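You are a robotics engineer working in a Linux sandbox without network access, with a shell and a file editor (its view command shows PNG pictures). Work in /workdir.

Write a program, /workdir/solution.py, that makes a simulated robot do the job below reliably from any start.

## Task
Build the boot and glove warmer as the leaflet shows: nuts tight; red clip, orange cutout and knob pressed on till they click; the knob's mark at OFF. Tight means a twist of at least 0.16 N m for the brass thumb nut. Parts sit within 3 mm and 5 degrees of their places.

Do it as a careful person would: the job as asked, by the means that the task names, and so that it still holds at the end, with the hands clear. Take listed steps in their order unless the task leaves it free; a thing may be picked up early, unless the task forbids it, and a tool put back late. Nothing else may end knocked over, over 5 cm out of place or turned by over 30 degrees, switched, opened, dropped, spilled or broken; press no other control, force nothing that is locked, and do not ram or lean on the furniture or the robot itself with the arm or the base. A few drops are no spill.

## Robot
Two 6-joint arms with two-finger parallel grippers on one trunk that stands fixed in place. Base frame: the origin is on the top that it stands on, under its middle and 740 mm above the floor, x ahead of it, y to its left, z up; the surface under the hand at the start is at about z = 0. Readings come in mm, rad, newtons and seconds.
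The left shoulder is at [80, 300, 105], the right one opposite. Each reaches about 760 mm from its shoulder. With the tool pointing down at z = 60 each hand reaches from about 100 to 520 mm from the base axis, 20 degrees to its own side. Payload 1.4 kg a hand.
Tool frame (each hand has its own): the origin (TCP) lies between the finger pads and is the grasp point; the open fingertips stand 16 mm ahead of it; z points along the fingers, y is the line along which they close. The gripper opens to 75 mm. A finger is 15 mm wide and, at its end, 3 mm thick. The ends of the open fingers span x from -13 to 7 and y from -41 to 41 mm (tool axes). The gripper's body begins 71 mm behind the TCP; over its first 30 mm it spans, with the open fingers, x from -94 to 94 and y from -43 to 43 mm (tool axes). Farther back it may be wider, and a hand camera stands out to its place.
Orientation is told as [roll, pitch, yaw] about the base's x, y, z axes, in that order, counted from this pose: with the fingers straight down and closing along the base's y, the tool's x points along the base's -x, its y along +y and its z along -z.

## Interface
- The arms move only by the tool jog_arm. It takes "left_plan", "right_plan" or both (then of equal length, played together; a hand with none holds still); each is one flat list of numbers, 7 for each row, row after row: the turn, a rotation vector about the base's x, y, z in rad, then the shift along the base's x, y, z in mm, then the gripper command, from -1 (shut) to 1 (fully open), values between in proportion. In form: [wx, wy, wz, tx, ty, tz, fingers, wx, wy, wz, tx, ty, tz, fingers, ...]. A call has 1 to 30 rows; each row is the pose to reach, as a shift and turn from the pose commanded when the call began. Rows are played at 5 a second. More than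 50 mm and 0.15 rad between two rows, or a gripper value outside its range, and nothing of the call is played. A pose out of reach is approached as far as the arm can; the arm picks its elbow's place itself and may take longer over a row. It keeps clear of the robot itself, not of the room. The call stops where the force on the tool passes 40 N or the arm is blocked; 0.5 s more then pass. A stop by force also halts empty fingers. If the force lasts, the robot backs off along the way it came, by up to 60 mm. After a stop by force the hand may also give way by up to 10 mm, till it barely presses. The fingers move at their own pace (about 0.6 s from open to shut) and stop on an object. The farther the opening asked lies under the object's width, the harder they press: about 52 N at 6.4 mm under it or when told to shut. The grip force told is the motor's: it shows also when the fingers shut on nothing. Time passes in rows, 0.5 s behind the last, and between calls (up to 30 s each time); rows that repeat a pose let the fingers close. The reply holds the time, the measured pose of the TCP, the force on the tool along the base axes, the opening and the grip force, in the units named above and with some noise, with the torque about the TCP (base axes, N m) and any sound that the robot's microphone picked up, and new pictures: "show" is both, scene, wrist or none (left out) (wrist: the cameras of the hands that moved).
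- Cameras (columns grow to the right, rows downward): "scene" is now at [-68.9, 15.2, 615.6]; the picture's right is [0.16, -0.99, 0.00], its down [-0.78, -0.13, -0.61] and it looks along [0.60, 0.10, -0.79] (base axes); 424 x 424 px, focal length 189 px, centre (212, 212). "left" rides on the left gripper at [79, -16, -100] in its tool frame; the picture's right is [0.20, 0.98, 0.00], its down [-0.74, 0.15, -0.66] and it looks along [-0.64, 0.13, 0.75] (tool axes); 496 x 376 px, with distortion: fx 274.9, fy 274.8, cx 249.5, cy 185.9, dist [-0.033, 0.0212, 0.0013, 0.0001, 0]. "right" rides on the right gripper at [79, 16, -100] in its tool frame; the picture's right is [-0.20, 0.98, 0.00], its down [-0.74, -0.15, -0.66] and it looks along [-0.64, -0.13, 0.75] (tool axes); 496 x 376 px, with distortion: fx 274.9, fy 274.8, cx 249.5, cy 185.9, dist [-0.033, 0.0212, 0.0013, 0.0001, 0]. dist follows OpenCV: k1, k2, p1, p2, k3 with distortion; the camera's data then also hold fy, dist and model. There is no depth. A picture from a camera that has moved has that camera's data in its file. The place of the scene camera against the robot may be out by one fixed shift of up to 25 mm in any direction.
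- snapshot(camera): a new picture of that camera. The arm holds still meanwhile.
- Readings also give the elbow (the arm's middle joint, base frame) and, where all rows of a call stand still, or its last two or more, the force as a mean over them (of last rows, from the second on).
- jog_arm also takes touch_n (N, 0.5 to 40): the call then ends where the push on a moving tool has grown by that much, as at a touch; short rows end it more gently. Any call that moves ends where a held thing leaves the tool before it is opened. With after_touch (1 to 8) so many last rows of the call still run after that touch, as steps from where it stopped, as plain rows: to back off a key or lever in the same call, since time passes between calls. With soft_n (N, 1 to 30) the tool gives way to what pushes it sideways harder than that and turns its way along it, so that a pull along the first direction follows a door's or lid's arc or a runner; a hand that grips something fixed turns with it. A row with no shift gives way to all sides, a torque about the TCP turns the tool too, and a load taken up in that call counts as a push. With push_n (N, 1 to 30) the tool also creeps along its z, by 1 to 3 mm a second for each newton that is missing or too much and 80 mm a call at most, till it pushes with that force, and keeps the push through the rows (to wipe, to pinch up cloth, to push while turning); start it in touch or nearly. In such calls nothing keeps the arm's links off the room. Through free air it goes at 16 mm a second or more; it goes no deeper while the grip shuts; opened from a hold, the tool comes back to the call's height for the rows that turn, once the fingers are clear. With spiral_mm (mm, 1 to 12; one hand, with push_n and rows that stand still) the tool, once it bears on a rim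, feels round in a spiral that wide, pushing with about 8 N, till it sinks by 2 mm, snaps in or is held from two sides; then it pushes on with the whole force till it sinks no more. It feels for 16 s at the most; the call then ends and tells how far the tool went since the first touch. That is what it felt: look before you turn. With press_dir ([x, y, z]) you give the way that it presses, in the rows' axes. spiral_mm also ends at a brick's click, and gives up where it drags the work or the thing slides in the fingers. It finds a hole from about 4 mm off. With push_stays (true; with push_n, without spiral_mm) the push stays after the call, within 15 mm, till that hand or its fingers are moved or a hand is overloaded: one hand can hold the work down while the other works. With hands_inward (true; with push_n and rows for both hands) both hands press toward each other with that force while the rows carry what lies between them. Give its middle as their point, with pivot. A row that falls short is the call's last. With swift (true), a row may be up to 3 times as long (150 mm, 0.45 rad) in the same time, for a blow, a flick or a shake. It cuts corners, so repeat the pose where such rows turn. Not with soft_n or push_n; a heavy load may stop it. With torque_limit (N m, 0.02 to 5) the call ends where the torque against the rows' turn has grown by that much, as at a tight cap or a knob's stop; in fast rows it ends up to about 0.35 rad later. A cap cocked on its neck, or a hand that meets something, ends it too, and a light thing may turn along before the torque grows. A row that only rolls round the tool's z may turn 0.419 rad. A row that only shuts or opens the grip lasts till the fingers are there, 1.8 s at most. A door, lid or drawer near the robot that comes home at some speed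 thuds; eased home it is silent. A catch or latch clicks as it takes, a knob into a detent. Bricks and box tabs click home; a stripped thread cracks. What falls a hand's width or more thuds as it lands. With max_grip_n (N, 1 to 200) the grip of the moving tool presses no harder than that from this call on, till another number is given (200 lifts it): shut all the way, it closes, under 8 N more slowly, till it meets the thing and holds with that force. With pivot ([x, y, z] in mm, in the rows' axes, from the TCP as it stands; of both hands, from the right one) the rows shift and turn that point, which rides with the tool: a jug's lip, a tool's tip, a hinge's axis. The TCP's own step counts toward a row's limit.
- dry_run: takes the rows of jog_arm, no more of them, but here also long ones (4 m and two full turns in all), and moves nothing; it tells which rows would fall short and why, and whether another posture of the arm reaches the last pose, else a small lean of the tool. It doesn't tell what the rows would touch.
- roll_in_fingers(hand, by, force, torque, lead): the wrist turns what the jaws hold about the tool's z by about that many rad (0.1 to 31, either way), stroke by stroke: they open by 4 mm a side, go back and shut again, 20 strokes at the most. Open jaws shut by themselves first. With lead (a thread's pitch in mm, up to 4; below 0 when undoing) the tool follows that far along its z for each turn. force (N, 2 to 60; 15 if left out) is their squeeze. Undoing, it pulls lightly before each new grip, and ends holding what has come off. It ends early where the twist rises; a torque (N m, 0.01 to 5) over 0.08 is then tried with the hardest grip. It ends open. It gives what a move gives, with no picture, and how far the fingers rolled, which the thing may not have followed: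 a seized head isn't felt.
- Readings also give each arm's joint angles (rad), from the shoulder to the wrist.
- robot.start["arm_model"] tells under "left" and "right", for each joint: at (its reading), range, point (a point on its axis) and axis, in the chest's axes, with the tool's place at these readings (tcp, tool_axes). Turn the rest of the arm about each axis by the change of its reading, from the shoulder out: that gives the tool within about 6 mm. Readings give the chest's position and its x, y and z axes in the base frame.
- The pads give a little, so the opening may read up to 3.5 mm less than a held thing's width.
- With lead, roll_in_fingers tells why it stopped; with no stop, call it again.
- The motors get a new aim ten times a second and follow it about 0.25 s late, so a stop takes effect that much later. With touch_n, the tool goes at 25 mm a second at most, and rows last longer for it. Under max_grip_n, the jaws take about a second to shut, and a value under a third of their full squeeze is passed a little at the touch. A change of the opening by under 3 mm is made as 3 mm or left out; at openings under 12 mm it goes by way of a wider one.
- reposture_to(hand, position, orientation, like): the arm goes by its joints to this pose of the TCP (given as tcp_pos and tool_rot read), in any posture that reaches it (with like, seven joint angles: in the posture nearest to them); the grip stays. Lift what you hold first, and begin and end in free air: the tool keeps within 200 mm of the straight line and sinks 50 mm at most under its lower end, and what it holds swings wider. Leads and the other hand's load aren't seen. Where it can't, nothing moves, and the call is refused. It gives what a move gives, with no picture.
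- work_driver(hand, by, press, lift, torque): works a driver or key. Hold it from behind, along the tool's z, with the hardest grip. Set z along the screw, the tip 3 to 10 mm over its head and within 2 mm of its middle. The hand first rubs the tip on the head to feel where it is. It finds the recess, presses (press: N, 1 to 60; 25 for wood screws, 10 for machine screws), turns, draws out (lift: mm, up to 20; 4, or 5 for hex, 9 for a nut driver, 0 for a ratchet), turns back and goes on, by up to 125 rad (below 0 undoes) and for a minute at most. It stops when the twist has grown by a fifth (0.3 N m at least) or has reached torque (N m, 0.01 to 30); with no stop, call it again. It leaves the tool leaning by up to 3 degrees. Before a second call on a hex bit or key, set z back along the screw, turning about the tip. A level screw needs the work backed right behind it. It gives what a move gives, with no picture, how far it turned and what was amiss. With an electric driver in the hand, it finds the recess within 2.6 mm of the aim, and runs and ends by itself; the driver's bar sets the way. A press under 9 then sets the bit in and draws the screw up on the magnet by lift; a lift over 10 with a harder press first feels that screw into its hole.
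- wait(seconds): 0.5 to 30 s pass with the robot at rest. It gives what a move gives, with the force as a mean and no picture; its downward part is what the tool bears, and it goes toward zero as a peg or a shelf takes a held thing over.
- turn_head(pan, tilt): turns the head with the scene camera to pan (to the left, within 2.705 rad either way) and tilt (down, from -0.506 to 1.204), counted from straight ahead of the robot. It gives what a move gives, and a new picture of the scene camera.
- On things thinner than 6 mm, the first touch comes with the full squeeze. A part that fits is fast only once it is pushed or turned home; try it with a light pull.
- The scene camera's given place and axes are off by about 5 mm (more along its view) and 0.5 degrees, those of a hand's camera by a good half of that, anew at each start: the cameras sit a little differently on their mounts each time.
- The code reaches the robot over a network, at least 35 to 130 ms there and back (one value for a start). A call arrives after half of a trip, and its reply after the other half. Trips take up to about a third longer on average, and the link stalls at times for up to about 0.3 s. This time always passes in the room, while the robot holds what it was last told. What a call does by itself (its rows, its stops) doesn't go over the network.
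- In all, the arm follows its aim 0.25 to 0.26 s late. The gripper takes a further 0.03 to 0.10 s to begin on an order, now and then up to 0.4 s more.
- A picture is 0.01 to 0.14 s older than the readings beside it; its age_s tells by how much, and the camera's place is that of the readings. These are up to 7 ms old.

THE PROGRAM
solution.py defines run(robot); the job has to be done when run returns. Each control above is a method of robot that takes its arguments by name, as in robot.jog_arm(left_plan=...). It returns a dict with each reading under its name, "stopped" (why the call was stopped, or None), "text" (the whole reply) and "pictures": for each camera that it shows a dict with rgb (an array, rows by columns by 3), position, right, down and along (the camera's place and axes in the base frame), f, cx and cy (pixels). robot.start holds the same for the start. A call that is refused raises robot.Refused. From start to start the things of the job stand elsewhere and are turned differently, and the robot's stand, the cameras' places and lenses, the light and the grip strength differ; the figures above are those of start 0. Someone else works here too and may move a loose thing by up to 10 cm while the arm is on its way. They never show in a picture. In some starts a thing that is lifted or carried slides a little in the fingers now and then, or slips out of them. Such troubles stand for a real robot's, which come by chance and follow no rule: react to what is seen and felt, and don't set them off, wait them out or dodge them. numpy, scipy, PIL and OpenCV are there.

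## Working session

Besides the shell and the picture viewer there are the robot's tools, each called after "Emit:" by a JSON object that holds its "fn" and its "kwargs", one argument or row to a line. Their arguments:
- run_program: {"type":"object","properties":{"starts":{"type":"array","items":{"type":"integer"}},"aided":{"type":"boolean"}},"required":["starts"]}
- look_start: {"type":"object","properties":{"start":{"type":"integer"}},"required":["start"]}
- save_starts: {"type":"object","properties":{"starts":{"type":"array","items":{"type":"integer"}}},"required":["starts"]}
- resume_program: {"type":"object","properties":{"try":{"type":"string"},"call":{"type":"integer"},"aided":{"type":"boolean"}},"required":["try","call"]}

Start 0 reads:
clock: 0.0
left_tcp_pos: [399.4, 294.4, 114.7]
left_tool_rot: [-0.011, 0.003, 0.004]
left_force: [0.5, 0.0, -0.8]
left_moment: [-0.01, -0.02, 0.0]
left_gripper_width: 74.9
left_gripper_force: 0.1
left_joint angles: [0.009, 0.44, 0.0, 1.33, 1.377, 1.56, 0.012]
left_elbow: [192.0, 299.0, 344.1]
right_tcp_pos: [398.1, -294.5, 121.9]
right_tool_rot: [0.012, 0.023, -0.002]
right_force: [0.6, -0.4, 1.0]
right_moment: [0.01, 0.0, -0.03]
right_gripper_width: 74.9
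right_gripper_force: 0.0
right_joint angles: [0.009, 0.454, 0.0, 1.281, 1.428, 1.559, 0.01]
right_elbow: [195.8, -299.0, 341.9]
chest position: [-0.2, 0.0, 104.9]
chest axes: [[1.0, 0.0, 0.0], [0.0, 1.0, 0.0], [0.0, 0.0, 1.0]]
head pan, tilt: [0.164, 0.911]
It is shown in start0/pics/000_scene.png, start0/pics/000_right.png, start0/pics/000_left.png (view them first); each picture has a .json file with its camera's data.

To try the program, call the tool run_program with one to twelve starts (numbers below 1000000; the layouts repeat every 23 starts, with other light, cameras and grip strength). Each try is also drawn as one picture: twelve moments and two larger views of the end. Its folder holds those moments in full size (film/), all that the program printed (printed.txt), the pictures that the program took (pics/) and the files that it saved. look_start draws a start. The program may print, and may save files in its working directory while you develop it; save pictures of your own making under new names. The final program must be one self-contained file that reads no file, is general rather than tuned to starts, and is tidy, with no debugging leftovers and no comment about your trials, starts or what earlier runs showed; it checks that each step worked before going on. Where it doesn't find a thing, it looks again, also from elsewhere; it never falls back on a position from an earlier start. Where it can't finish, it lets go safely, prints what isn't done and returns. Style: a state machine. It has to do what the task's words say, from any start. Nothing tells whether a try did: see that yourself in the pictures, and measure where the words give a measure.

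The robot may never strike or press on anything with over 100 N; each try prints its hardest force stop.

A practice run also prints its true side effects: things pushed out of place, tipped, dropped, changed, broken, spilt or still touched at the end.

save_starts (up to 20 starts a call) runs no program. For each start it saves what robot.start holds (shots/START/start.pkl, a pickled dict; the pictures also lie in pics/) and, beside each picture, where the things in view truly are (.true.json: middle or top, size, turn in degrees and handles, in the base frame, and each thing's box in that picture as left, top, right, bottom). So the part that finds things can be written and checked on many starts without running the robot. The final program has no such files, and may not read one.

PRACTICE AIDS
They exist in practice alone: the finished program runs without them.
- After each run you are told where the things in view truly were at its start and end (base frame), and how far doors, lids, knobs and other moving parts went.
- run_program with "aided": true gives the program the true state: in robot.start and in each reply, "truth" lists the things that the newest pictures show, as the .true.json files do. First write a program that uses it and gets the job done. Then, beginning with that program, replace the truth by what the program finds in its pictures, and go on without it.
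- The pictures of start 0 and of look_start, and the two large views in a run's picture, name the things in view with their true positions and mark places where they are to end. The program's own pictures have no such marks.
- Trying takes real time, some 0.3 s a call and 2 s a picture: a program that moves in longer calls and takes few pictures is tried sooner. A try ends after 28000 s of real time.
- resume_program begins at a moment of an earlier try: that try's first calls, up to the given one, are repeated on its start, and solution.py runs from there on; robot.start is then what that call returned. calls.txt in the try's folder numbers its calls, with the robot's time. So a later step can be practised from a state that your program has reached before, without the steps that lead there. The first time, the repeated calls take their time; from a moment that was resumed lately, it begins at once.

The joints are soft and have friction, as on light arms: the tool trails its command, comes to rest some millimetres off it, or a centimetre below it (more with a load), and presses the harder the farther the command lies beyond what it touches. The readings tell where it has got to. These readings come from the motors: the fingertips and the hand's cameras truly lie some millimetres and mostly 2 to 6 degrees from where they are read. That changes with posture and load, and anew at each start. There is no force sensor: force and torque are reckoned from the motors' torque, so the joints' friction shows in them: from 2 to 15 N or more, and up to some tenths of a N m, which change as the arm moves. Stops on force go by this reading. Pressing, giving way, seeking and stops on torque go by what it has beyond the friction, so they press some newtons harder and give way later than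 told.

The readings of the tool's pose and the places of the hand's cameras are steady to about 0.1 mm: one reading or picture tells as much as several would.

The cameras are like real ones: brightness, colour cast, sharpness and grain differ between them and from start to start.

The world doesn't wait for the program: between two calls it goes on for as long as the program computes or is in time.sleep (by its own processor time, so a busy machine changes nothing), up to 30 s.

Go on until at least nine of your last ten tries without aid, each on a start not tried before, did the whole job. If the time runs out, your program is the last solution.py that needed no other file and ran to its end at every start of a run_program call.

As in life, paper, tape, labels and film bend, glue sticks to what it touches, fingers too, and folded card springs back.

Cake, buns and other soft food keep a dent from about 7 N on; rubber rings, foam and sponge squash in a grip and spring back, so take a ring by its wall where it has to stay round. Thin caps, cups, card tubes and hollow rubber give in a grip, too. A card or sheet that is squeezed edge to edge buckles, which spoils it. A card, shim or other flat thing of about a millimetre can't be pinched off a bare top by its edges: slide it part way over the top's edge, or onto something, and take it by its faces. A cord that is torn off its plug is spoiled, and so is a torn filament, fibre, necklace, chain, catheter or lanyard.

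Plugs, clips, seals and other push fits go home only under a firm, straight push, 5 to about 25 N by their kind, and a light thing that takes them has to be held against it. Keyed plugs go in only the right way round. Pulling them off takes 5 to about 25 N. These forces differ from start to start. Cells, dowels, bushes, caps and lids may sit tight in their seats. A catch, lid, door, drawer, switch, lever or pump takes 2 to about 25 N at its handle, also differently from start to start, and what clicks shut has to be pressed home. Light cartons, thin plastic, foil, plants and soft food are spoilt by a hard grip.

```bash
cd /workdir; ls -laR . | head -50; cat start0/pics/*.json; nproc; free -g; python3 -V
```

```text
.:
total 16
drwxr-xr-x  4 agent agent 4096 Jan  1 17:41 .
drwxr-xr-x 22 root  root  4096 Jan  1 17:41 ..
drwxr-xr-x  2 agent agent 4096 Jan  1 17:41 pics
drwxr-xr-x  3 agent agent 4096 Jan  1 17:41 start0

./pics:
total 8
drwxr-xr-x 2 agent agent 4096 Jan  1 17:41 .
drwxr-xr-x 4 agent agent 4096 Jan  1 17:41 ..

./start0:
total 12
drwxr-xr-x 3 agent agent 4096 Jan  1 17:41 .
drwxr-xr-x 4 agent agent 4096 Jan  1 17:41 ..
drwxr-xr-x 2 agent agent 4096 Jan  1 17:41 pics

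./start0/pics:
total 820
drwxr-xr-x 2 agent agent   4096 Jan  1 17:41 .
drwxr-xr-x 3 agent agent   4096 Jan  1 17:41 ..
-rw-r--r-- 1 agent agent    273 Jan  1  1970 000_left.json
-rw-r--r-- 1 agent agent 223752 Jan  1  1970 000_left.png
-rw-r--r-- 1 agent agent    270 Jan  1  1970 000_right.json
-rw-r--r-- 1 agent agent 284396 Jan  1  1970 000_right.png
-rw-r--r-- 1 agent agent    194 Jan  1  1970 000_scene.json
-rw-r--r-- 1 agent agent 303534 Jan  1  1970 000_scene.png
{"position": [321.4, 278.7, 215.3], "right": [-0.2072, 0.9783, -0.0098], "down": [0.7398, 0.1633, 0.6527], "along": [0.6401, 0.1279, -0.7575], "f": 274.9, "cx": 249.5, "cy": 185.9, "fy": 274.8, "dist": [-0.033, 0.0212, 0.0013, 0.0001, 0], "model": "radial", "age_s": 0.115}{"position": [321.8, -279.0, 224.5], "right": [0.204, 0.9789, 0.0074], "down": [0.7529, -0.1617, 0.638], "along": [0.6257, -0.1245, -0.77], "f": 274.9, "cx": 249.5, "cy": 185.9, "fy": 274.8, "dist": [-0.033, 0.0212, 0.0013, 0.0001, 0], "model": "radial", "age_s": 0.138}{"position": [-68.9, 15.2, 615.6], "right": [0.1638, -0.9865, 0.0], "down": [-0.7797, -0.1294, -0.6127], "along": [0.6044, 0.1003, -0.7903], "f": 189.4, "cx": 212.0, "cy": 212.0, "age_s": 0.106}2
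               total        used        free      shared  buff/cache   available
Mem:               3           0           3           0           0           3
Swap:              0           0           0
Python 3.13.15
```

View /workdir/start0/pics/000_scene.png

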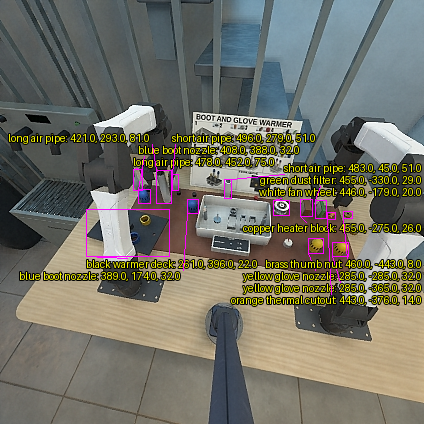

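View /workdir/start0/pics/000_right.png

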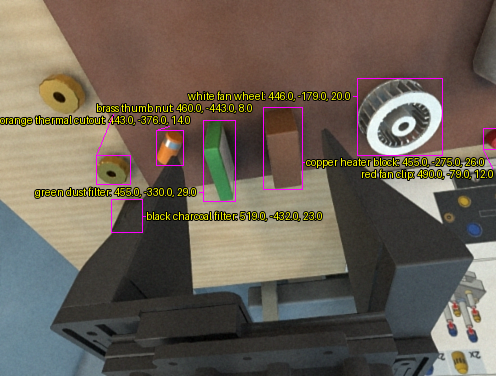

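View /workdir/start0/pics/000_left.png

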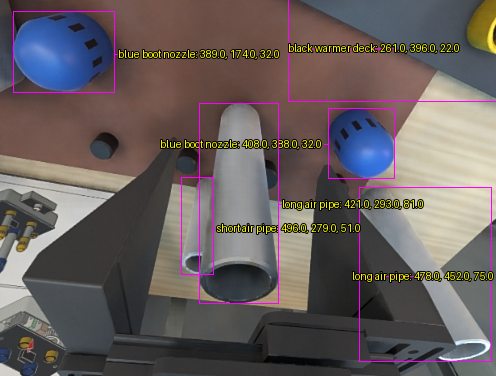

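Emit:
{"fn": "save_starts", "kwargs": {
  "starts": [0,1,2,3,4,5,6,7,8,9,10,11,12,13,14,15,16,17,18,19]
}}

```text
shots/0: start.pkl, pics/000_scene.true.json, pics/000_right.true.json, pics/000_left.true.json
shots/1: start.pkl, pics/000_scene.true.json, pics/000_right.true.json, pics/000_left.true.json
shots/2: start.pkl, pics/000_scene.true.json, pics/000_right.true.json, pics/000_left.true.json
shots/3: start.pkl, pics/000_scene.true.json, pics/000_right.true.json, pics/000_left.true.json
shots/4: start.pkl, pics/000_scene.true.json, pics/000_right.true.json, pics/000_left.true.json
shots/5: start.pkl, pics/000_scene.true.json, pics/000_right.true.json, pics/000_left.true.json
shots/6: start.pkl, pics/000_scene.true.json, pics/000_right.true.json, pics/000_left.true.json
shots/7: start.pkl, pics/000_scene.true.json, pics/000_right.true.json, pics/000_left.true.json
shots/8: start.pkl, pics/000_scene.true.json, pics/000_right.true.json, pics/000_left.true.json
shots/9: start.pkl, pics/000_scene.true.json, pics/000_right.true.json, pics/000_left.true.json
shots/10: start.pkl, pics/000_scene.true.json, pics/000_right.true.json, pics/000_left.true.json
shots/11: start.pkl, pics/000_scene.true.json, pics/000_right.true.json, pics/000_left.true.json
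shots/12: start.pkl, pics/000_scene.true.json, pics/000_right.true.json, pics/000_left.true.json
shots/13: start.pkl, pics/000_scene.true.json, pics/000_right.true.json, pics/000_left.true.json
shots/14: start.pkl, pics/000_scene.true.json, pics/000_right.true.json, pics/000_left.true.json
shots/15: start.pkl, pics/000_scene.true.json, pics/000_right.true.json, pics/000_left.true.json
shots/16: start.pkl, pics/000_scene.true.json, pics/000_right.true.json, pics/000_left.true.json
shots/17: start.pkl, pics/000_scene.true.json, pics/000_right.true.json, pics/000_left.true.json
shots/18: start.pkl, pics/000_scene.true.json, pics/000_right.true.json, pics/000_left.true.json
shots/19: start.pkl, pics/000_scene.true.json, pics/000_right.true.json, pics/000_left.true.json
```

Emit:
{"fn": "look_start", "kwargs": {
  "start": 1
}}

```text
clock: 0.0
left_tcp_pos: [397.1, 293.7, 115.3]
left_tool_rot: [-0.012, 0.012, 0.0]
left_force: [-0.1, -0.6, 0.1]
left_moment: [0.02, 0.03, 0.01]
left_gripper_width: 74.9
left_gripper_force: 0.1
left_joint angles: [0.01, 0.436, 0.0, 1.332, 1.386, 1.559, 0.01]
left_elbow: [192.0, 299.0, 344.0]
right_tcp_pos: [398.7, -294.4, 120.8]
right_tool_rot: [0.01, 0.019, -0.002]
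right_force: [-0.2, -0.6, 0.3]
right_moment: [-0.01, 0.01, 0.01]
right_gripper_width: 74.9
right_gripper_force: 0.0
right_joint angles: [0.01, 0.454, 0.0, 1.286, 1.421, 1.56, 0.012]
right_elbow: [196.2, -299.0, 342.2]
chest position: [-0.1, -0.1, 104.8]
chest axes: [[1.0, 0.0, 0.0], [0.0, 1.0, 0.0], [0.0, 0.0, 1.0]]
head pan, tilt: [0.412, 0.869]
pictures: runs/002_start1/pics/000_scene.png, runs/002_start1/pics/000_right.png, runs/002_start1/pics/000_left.png
```

```bash
cd /workdir; ls -la shots/0 shots/0/pics runs/*; cat shots/0/pics/000_scene.true.json; python3 -c "
import pickle
d=pickle.load(open('shots/0/start.pkl','rb'))
for k,v in d.items():
    if k!='pictures': print(k,':',v)
for k,v in d['pictures'].items(): print(k,{a:(b if a!='rgb' else b.shape) for a,b in v.items()})
"
```

```text
runs/002_start1:
total 12
drwxr-xr-x 3 agent agent 4096 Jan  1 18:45 .
drwxr-xr-x 3 agent agent 4096 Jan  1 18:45 ..
drwxr-xr-x 2 agent agent 4096 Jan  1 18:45 pics

shots/0:
total 1640
drwxr-xr-x  3 agent agent    4096 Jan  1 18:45 .
drwxr-xr-x 22 agent agent    4096 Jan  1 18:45 ..
drwxr-xr-x  2 agent agent    4096 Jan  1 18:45 pics
-rw-r--r--  1 agent agent 1663220 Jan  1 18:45 start.pkl

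shots/0/pics:
total 824
drwxr-xr-x 2 agent agent   4096 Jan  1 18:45 .
drwxr-xr-x 3 agent agent   4096 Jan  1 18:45 ..
-rw-r--r-- 1 agent agent    273 Jan  1  1970 000_left.json
-rw-r--r-- 1 agent agent 223923 Jan  1  1970 000_left.png
-rw-r--r-- 1 agent agent   2481 Jan  1  1970 000_left.true.json
-rw-r--r-- 1 agent agent    270 Jan  1  1970 000_right.json
-rw-r--r-- 1 agent agent 290439 Jan  1  1970 000_right.png
-rw-r--r-- 1 agent agent   2512 Jan  1  1970 000_right.true.json
-rw-r--r-- 1 agent agent    194 Jan  1  1970 000_scene.json
-rw-r--r-- 1 agent agent 293362 Jan  1  1970 000_scene.png
-rw-r--r-- 1 agent agent   2716 Jan  1  1970 000_scene.true.json
{"time_s": 0.0, "things": [{"name": "white fan wheel", "centre": [446.0, -179.0, 20.0], "size": [56.0, 56.0, 28.0], "yaw": 9.0, "tilt": 0, "foot_top_z": [6.0, 34.0], "box": [273, 200, 289, 215]}, {"name": "copper heater block", "centre": [455.0, -275.0, 26.0], "size": [24.0, 56.0, 40.0], "yaw": -90.0, "tilt": 0, "foot_top_z": [6.0, 46.0], "box": [300, 199, 312, 216]}, {"name": "green dust filter", "centre": [455.0, -330.0, 29.0], "size": [12.0, 56.0, 46.0], "yaw": -90.0, "tilt": 0, "foot_top_z": [6.0, 52.0], "box": [315, 200, 326, 218]}, {"name": "black charcoal filter", "centre": [519.0, -432.0, 23.0], "size": [16.0, 56.0, 46.0], "yaw": -9.0, "tilt": 0, "foot_top_z": [0.0, 46.0]}, {"name": "black warmer deck", "centre": [261.0, 396.0, 22.0], "size": [260.0, 160.0, 32.0], "yaw": 82.0, "tilt": 0, "foot_top_z": [6.0, 38.0], "box": [86, 209, 169, 256]}, {"name": "long air pipe", "centre": [478.0, 452.0, 75.0], "size": [32.0, 32.0, 150.0], "yaw": 67.0, "tilt": 0, "foot_top_z": [0.0, 150.0], "box": [133, 169, 142, 190]}, {"name": "blue boot nozzle", "centre": [408.0, 388.0, 32.0], "size": [40.0, 40.0, 52.0], "yaw": 70.0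, "tilt": 0, "foot_top_z": [6.0, 58.0], "box": [138, 189, 150, 203]}, {"name": "short air pipe", "centre": [496.0, 279.0, 51.0], "size": [26.0, 26.0, 90.0], "yaw": 57.0, "tilt": 0, "foot_top_z": [6.0, 96.0], "box": [172, 174, 178, 190]}, {"name": "yellow glove nozzle", "centre": [285.0, -285.0, 32.0], "size": [34.0, 34.0, 52.0], "yaw": -90.0, "tilt": 0, "foot_top_z": [6.0, 58.0], "box": [308, 238, 323, 253]}, {"name": "long air pipe", "centre": [421.0, 293.0, 81.0], "size": [32.0, 32.0, 150.0], "yaw": -12.0, "tilt": 0, "foot_top_z": [6.0, 156.0], "box": [156, 170, 171, 203]}, {"name": "blue boot nozzle", "centre": [389.0, 174.0, 32.0], "size": [40.0, 40.0, 52.0], "yaw": 180.0, "tilt": 0, "foot_top_z": [6.0, 58.0], "box": [187, 199, 198, 213]}, {"name": "short air pipe", "centre": [483.0, 45.0, 51.0], "size": [26.0, 26.0, 90.0], "yaw": -63.0, "tilt": 0, "foot_top_z": [6.0, 96.0], "box": [224, 179, 231, 198]}, {"name": "yellow glove nozzle", "centre": [285.0, -365.0, 32.0], "size": [34.0, 34.0, 52.0], "yaw": -90.0, "tilt": 0, "foot_top_z": [6.0, 58.0], "box": [332, 242, 348, 256]}, {"name": "red fan clip", "centre": [490.0, -79.0, 12.0], "size": [16.0, 16.0, 12.0], "yaw": 125.0, "tilt": 0, "foot_top_z": [6.0, 18.0]}, {"name": "orange thermal cutout", "centre": [443.0, -376.0, 14.0], "size": [16.0, 16.0, 30.0], "yaw": -137.0, "tilt": 90, "foot_top_z": [6.0, 22.0], "box": [327, 212, 335, 219]}, {"name": "brass thumb nut", "centre": [460.0, -443.0, 8.0], "size": [30.0, 30.0, 16.0], "yaw": 171.0, "tilt": 0, "foot_top_z": [0.0, 16.0], "box": [343, 211, 352, 218]}]}stopped : None
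text : clock: 0.0
left_tcp_pos: [399.4, 294.4, 114.7]
left_tool_rot: [-0.011, 0.003, 0.004]
left_force: [0.5, 0.0, -0.8]
left_moment: [-0.01, -0.02, 0.0]
left_gripper_width: 74.9
left_gripper_force: 0.1
left_joint angles: [0.009, 0.44, 0.0, 1.33, 1.377, 1.56, 0.012]
left_elbow: [192.0, 299.0, 344.1]
right_tcp_pos: [398.1, -294.5, 121.9]
right_tool_rot: [0.012, 0.023, -0.002]
right_force: [0.6, -0.4, 1.0]
right_moment: [0.01, 0.0, -0.03]
right_gripper_width: 74.9
right_gripper_force: 0.0
right_joint angles: [0.009, 0.454, 0.0, 1.281, 1.428, 1.559, 0.01]
right_elbow: [195.8, -299.0, 341.9]
chest position: [-0.2, 0.0, 104.9]
chest axes: [[1.0, 0.0, 0.0], [0.0, 1.0, 0.0], [0.0, 0.0, 1.0]]
head pan, tilt: [0.164, 0.911]
clock : 0.0
left_tcp_pos : [399.4, 294.4, 114.7]
left_tool_rot : [-0.011, 0.003, 0.004]
left_force : [0.5, 0.0, -0.8]
left_moment : [-0.01, -0.02, 0.0]
left_gripper_width : 74.9
left_gripper_force : 0.1
left_joint angles : [0.009, 0.44, 0.0, 1.33, 1.377, 1.56, 0.012]
left_elbow : [192.0, 299.0, 344.1]
right_tcp_pos : [398.1, -294.5, 121.9]
right_tool_rot : [0.012, 0.023, -0.002]
right_force : [0.6, -0.4, 1.0]
right_moment : [0.01, 0.0, -0.03]
right_gripper_width : 74.9
right_gripper_force : 0.0
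right_joint angles : [0.009, 0.454, 0.0, 1.281, 1.428, 1.559, 0.01]
right_elbow : [195.8, -299.0, 341.9]
chest position : [-0.2, 0.0, 104.9]
chest axes : [[1.0, 0.0, 0.0], [0.0, 1.0, 0.0], [0.0, 0.0, 1.0]]
head pan, tilt : [0.164, 0.911]
arm_model : {'left': {'at': [0.00942, 0.43912, 0.00017, 1.32942, 1.37619, 1.55963, 0.01204], 'range': [[-2.58309, 3.01942], [-1.53589, 2.05949], [0.0, 0.0], [0.03491, 3.05433], [-1.53589, 1.53589], [0.03491, 3.10669], [-2.05949, 2.05949]], 'point': [[60.0, 300.0, -40.9], [80.0, 299.8, 0.0], [80.0, 299.8, 0.0], [192.2, 298.7, 239.0], [444.2, 296.4, 249.7], [483.5, 296.0, 175.6], [443.9, 296.0, 140.4]], 'axis': [[0.0, 0.0, -1.0], [0.0094, 1.0, 0.0], [0.0, 0.0, 0.0], [0.0094, 1.0, 0.0], [0.0094, 1.0, 0.0], [1.0, -0.0094, -0.0031], [0.0032, 0.0112, 0.9999]], 'slides': [False, False, False, False, False, False, False], 'tcp': [399.5, 294.4, 9.6], 'tool_axes': [[-1.0, -0.0027, 0.0032], [-0.0027, 0.9999, -0.0112], [-0.0032, -0.0112, -0.9999]]}, 'right': {'at': [0.00873, 0.45448, 0.0, 1.28107, 1.4282, 1.55858, 0.01117], 'range': [[-2.58309, 3.01942], [-1.53589, 2.05949], [0.0, 0.0], [0.03491, 3.05433], [-1.53589, 1.53589], [0.03491, 3.10669], [-2.05949, 2.05949]], 'point': [[60.0, -300.0, -40.9], [80.0, -299.8, 0.0], [80.0, -299.8, 0.0], [195.9, -298.8, 237.2], [447.4, -296.6, 256.2], [485.3, -296.3, 181.4], [445.0, -296.2, 146.9]], 'axis': [[0.0, 0.0, 1.0], [-0.0088, 1.0, 0.0], [0.0, 0.0, 0.0], [-0.0088, 1.0, 0.0], [-0.0088, 1.0, 0.0], [-0.9997, -0.0088, 0.0222], [-0.0223, 0.012, -0.9997]], 'slides': [False, False, False, False, False, False, False], 'tcp': [398.1, -294.5, 17.0], 'tool_axes': [[-0.9997, 0.0024, 0.0224], [0.0027, 0.9999, 0.0119], [-0.0223, 0.012, -0.9997]]}}
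scene {'position': array([-68.9,  15.2, 615.6]), 'right': array([ 0.1638, -0.9865,  0.    ]), 'down': array([-0.7797, -0.1294, -0.6127]), 'along': array([ 0.6044,  0.1003, -0.7903]), 'f': 189.4, 'cx': 212.0, 'cy': 212.0, 'age_s': 0.106, 'rgb': (424, 424, 3)}
right {'position': array([ 321.8, -279. ,  224.5]), 'right': array([0.204 , 0.9789, 0.0074]), 'down': array([ 0.7529, -0.1617,  0.638 ]), 'along': array([ 0.6257, -0.1245, -0.77  ]), 'f': 274.9, 'cx': 249.5, 'cy': 185.9, 'fy': 274.8, 'dist': array([-0.033 ,  0.0212,  0.0013,  0.0001,  0.    ]), 'model': 'radial', 'age_s': 0.138, 'rgb': (376, 496, 3)}
left {'position': array([321.4, 278.7, 215.3]), 'right': array([-0.2072,  0.9783, -0.0098]), 'down': array([0.7398, 0.1633, 0.6527]), 'along': array([ 0.6401,  0.1279, -0.7575]), 'f': 274.9, 'cx': 249.5, 'cy': 185.9, 'fy': 274.8, 'dist': array([-0.033 ,  0.0212,  0.0013,  0.0001,  0.    ]), 'model': 'radial', 'age_s': 0.115, 'rgb': (376, 496, 3)}
```

View /workdir/runs/002_start1/pics/000_scene.png

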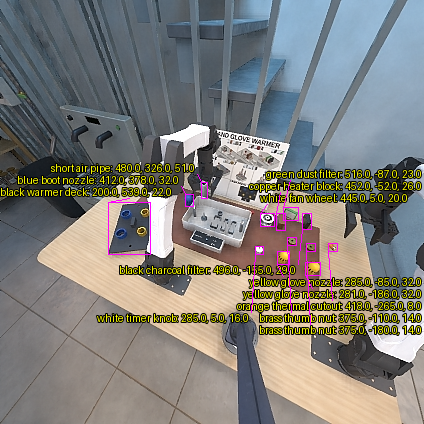

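```bash
cd /workdir; mkdir -p v; cat > mk.py <<'E'
import pickle,cv2,numpy as np,json
ims=[]
for s in range(20):
    d=pickle.load(open(f'shots/{s}/start.pkl','rb'))
    im=d['pictures']['scene']['rgb']
    ims.append(im)
    print(s,d['head pan, tilt'],d['pictures']['scene']['position'],d['pictures']['scene']['f'],d['left_tcp_pos'],d['right_tcp_pos'],d['pictures']['left']['f'],d['pictures']['left']['dist'])
for k in range(2):
    rows=[np.hstack([cv2.resize(im[100:320,60:400],None,fx=1.7,fy=1.7,interpolation=cv2.INTER_CUBIC) for im in ims[k*9+r*3:k*9+r*3+3]]) for r in range(3)]
    cv2.imwrite(f'v/sc{k}.png',np.vstack(rows)[:,:,::-1])
cv2.imwrite('v/s0.png',cv2.resize(ims[0][100:300,70:370],None,fx=5,fy=5,interpolation=cv2.INTER_CUBIC)[:,:,::-1])
E
python3 mk.py
```

```text
0 [0.164, 0.911] [-68.9  15.2 615.6] 189.4 [399.4, 294.4, 114.7] [398.1, -294.5, 121.9] 274.9 [-0.033   0.0212  0.0013  0.0001  0.    ]
1 [0.412, 0.869] [-72.3  38.3 619.6] 167.4 [397.1, 293.7, 115.3] [398.7, -294.4, 120.8] 274.9 [-0.033   0.0212  0.0013  0.0001  0.    ]
2 [0.185, 0.848] [-64.5  17.9 621.6] 179.9 [304.5, 412.6, 115.5] [398.3, -295.0, 120.8] 274.9 [-0.033   0.0212  0.0013  0.0001  0.    ]
3 [0.175, 0.977] [-74.2  15.1 609.8] 162.7 [396.8, 294.6, 115.5] [398.5, -295.4, 120.4] 274.9 [-0.033   0.0212  0.0013  0.0001  0.    ]
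4 [-0.188, 0.96] [-73.1 -16.6 611.2] 159.4 [398.0, 294.8, 115.0] [190.3, -629.9, 117.4] 274.9 [-0.033   0.0212  0.0013  0.0001  0.    ]
5 [0.435, 0.97] [-80.5  36.9 610.3] 172.4 [244.7, 491.4, 114.6] [398.9, -294.4, 121.1] 274.9 [-0.033   0.0212  0.0013  0.0001  0.    ]
6 [0.419, 0.838] [-70.6  39.9 622.6] 158.0 [239.3, 495.1, 106.4] [400.2, -294.9, 120.2] 274.9 [-0.033   0.0212  0.0013  0.0001  0.    ]
7 [0.422, 0.777] [-66.8  41.8 628.7] 179.1 [396.4, 295.0, 114.8] [398.7, -294.9, 120.4] 274.9 [-0.033   0.0212  0.0013  0.0001  0.    ]
8 [0.291, 1.002] [-78.7  24.4 607.6] 175.1 [397.3, 294.1, 114.8] [400.5, -294.7, 120.0] 274.9 [-0.033   0.0212  0.0013  0.0001  0.    ]
9 [0.101, 0.93] [-69.6   9.2 613.9] 195.1 [389.0, 220.3, 125.6] [398.8, -294.8, 120.8] 274.9 [-0.033   0.0212  0.0013  0.0001  0.    ]
10 [0.37, 1.019] [-82.2  30.1 606.1] 170.7 [255.7, 479.9, 114.5] [398.8, -295.4, 120.8] 274.9 [-0.033   0.0212  0.0013  0.0001  0.    ]
11 [0.227, 0.946] [-72.7  20.1 612.4] 202.6 [236.1, 497.6, 119.4] [398.3, -295.1, 121.2] 274.9 [-0.033   0.0212  0.0013  0.0001  0.    ]
12 [0.283, 1.021] [-80.1  23.2 606. ] 187.2 [398.5, 294.4, 115.5] [397.9, -294.9, 120.6] 274.9 [-0.033   0.0212  0.0013  0.0001  0.    ]
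13 [0.358, 0.967] [-77.8  30.7 610.5] 193.3 [397.4, 293.7, 115.8] [398.2, -295.6, 121.0] 274.9 [-0.033   0.0212  0.0013  0.0001  0.    ]
14 [0.379, 1.063] [-86.1  29.4 602.6] 217.7 [396.9, 295.2, 114.7] [398.8, -294.2, 120.6] 274.9 [-0.033   0.0212  0.0013  0.0001  0.    ]
15 [0.412, 1.002] [-82.1  34.  607.6] 180.1 [399.0, 295.4, 104.2] [394.2, -295.0, 127.7] 274.9 [-0.033   0.0212  0.0013  0.0001  0.    ]
16 [0.274, 0.89] [-69.5  25.4 617.6] 161.0 [397.6, 293.9, 115.9] [398.3, -293.9, 120.9] 274.9 [-0.033   0.0212  0.0013  0.0001  0.    ]
17 [0.332, 0.885] [-70.7  30.8 618.1] 213.8 [391.6, 294.6, 119.1] [398.5, -295.3, 120.4] 274.9 [-0.033   0.0212  0.0013  0.0001  0.    ]
18 [0.199, 1.037] [-79.7  16.2 604.6] 214.4 [396.5, 294.1, 122.0] [399.0, -294.2, 120.7] 274.9 [-0.033   0.0212  0.0013  0.0001  0.    ]
19 [0.169, 0.81] [-61.5  16.9 625.4] 179.1 [398.5, 294.1, 111.4] [399.3, -294.7, 119.3] 274.9 [-0.033   0.0212  0.0013  0.0001  0.    ]
```

View /workdir/v/s0.png

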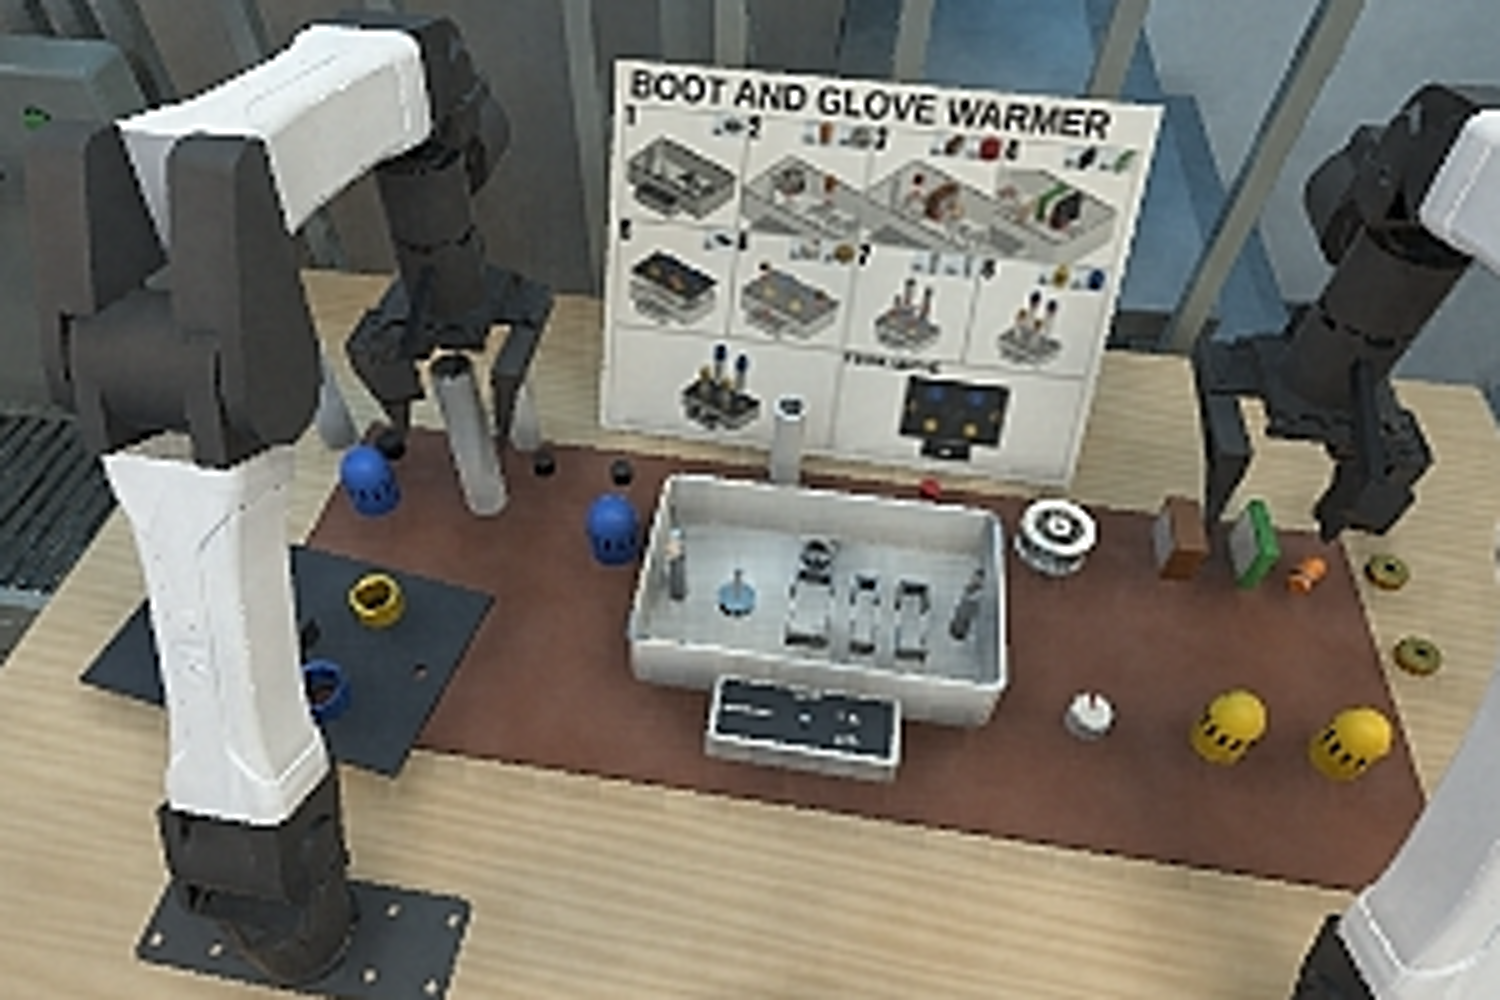

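View /workdir/v/sc0.png

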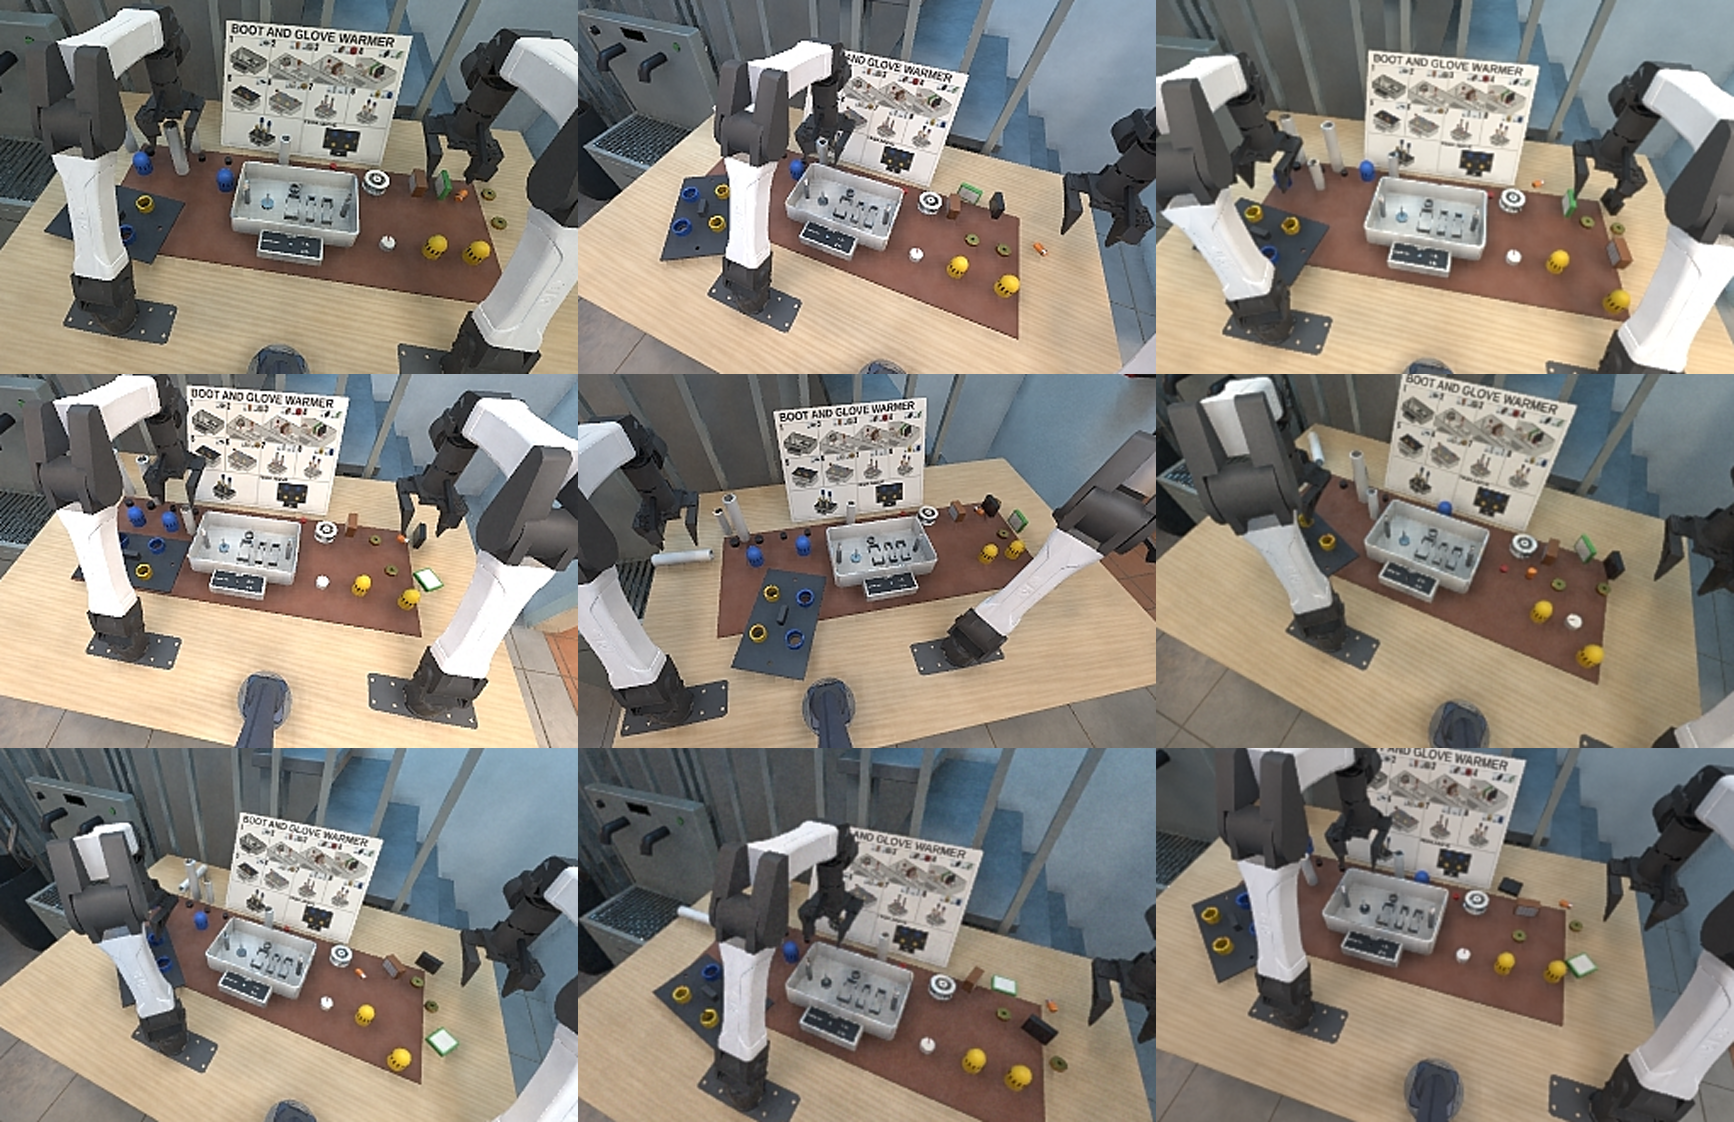

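Emit:
{"fn": "save_starts", "kwargs": {
  "starts": [20,21,22,23,24,25,26,27,28,29,30,31,32,33,34,35,36,37,38,39]
}}

```text
shots/20: start.pkl, pics/000_scene.true.json, pics/000_right.true.json, pics/000_left.true.json
shots/21: start.pkl, pics/000_scene.true.json, pics/000_right.true.json, pics/000_left.true.json
shots/22: start.pkl, pics/000_scene.true.json, pics/000_right.true.json, pics/000_left.true.json
shots/23: start.pkl, pics/000_scene.true.json, pics/000_right.true.json, pics/000_left.true.json
shots/24: start.pkl, pics/000_scene.true.json, pics/000_right.true.json, pics/000_left.true.json
shots/25: start.pkl, pics/000_scene.true.json, pics/000_right.true.json, pics/000_left.true.json
shots/26: start.pkl, pics/000_scene.true.json, pics/000_right.true.json, pics/000_left.true.json
shots/27: start.pkl, pics/000_scene.true.json, pics/000_right.true.json, pics/000_left.true.json
shots/28: start.pkl, pics/000_scene.true.json, pics/000_right.true.json, pics/000_left.true.json
shots/29: start.pkl, pics/000_scene.true.json, pics/000_right.true.json, pics/000_left.true.json
shots/30: start.pkl, pics/000_scene.true.json, pics/000_right.true.json, pics/000_left.true.json
shots/31: start.pkl, pics/000_scene.true.json, pics/000_right.true.json, pics/000_left.true.json
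shots/32: start.pkl, pics/000_scene.true.json, pics/000_right.true.json, pics/000_left.true.json
shots/33: start.pkl, pics/000_scene.true.json, pics/000_right.true.json, pics/000_left.true.json
shots/34: start.pkl, pics/000_scene.true.json, pics/000_right.true.json, pics/000_left.true.json
shots/35: start.pkl, pics/000_scene.true.json, pics/000_right.true.json, pics/000_left.true.json
shots/36: start.pkl, pics/000_scene.true.json, pics/000_right.true.json, pics/000_left.true.json
shots/37: start.pkl, pics/000_scene.true.json, pics/000_right.true.json, pics/000_left.true.json
shots/38: start.pkl, pics/000_scene.true.json, pics/000_right.true.json, pics/000_left.true.json
shots/39: start.pkl, pics/000_scene.true.json, pics/000_right.true.json, pics/000_left.true.json
```

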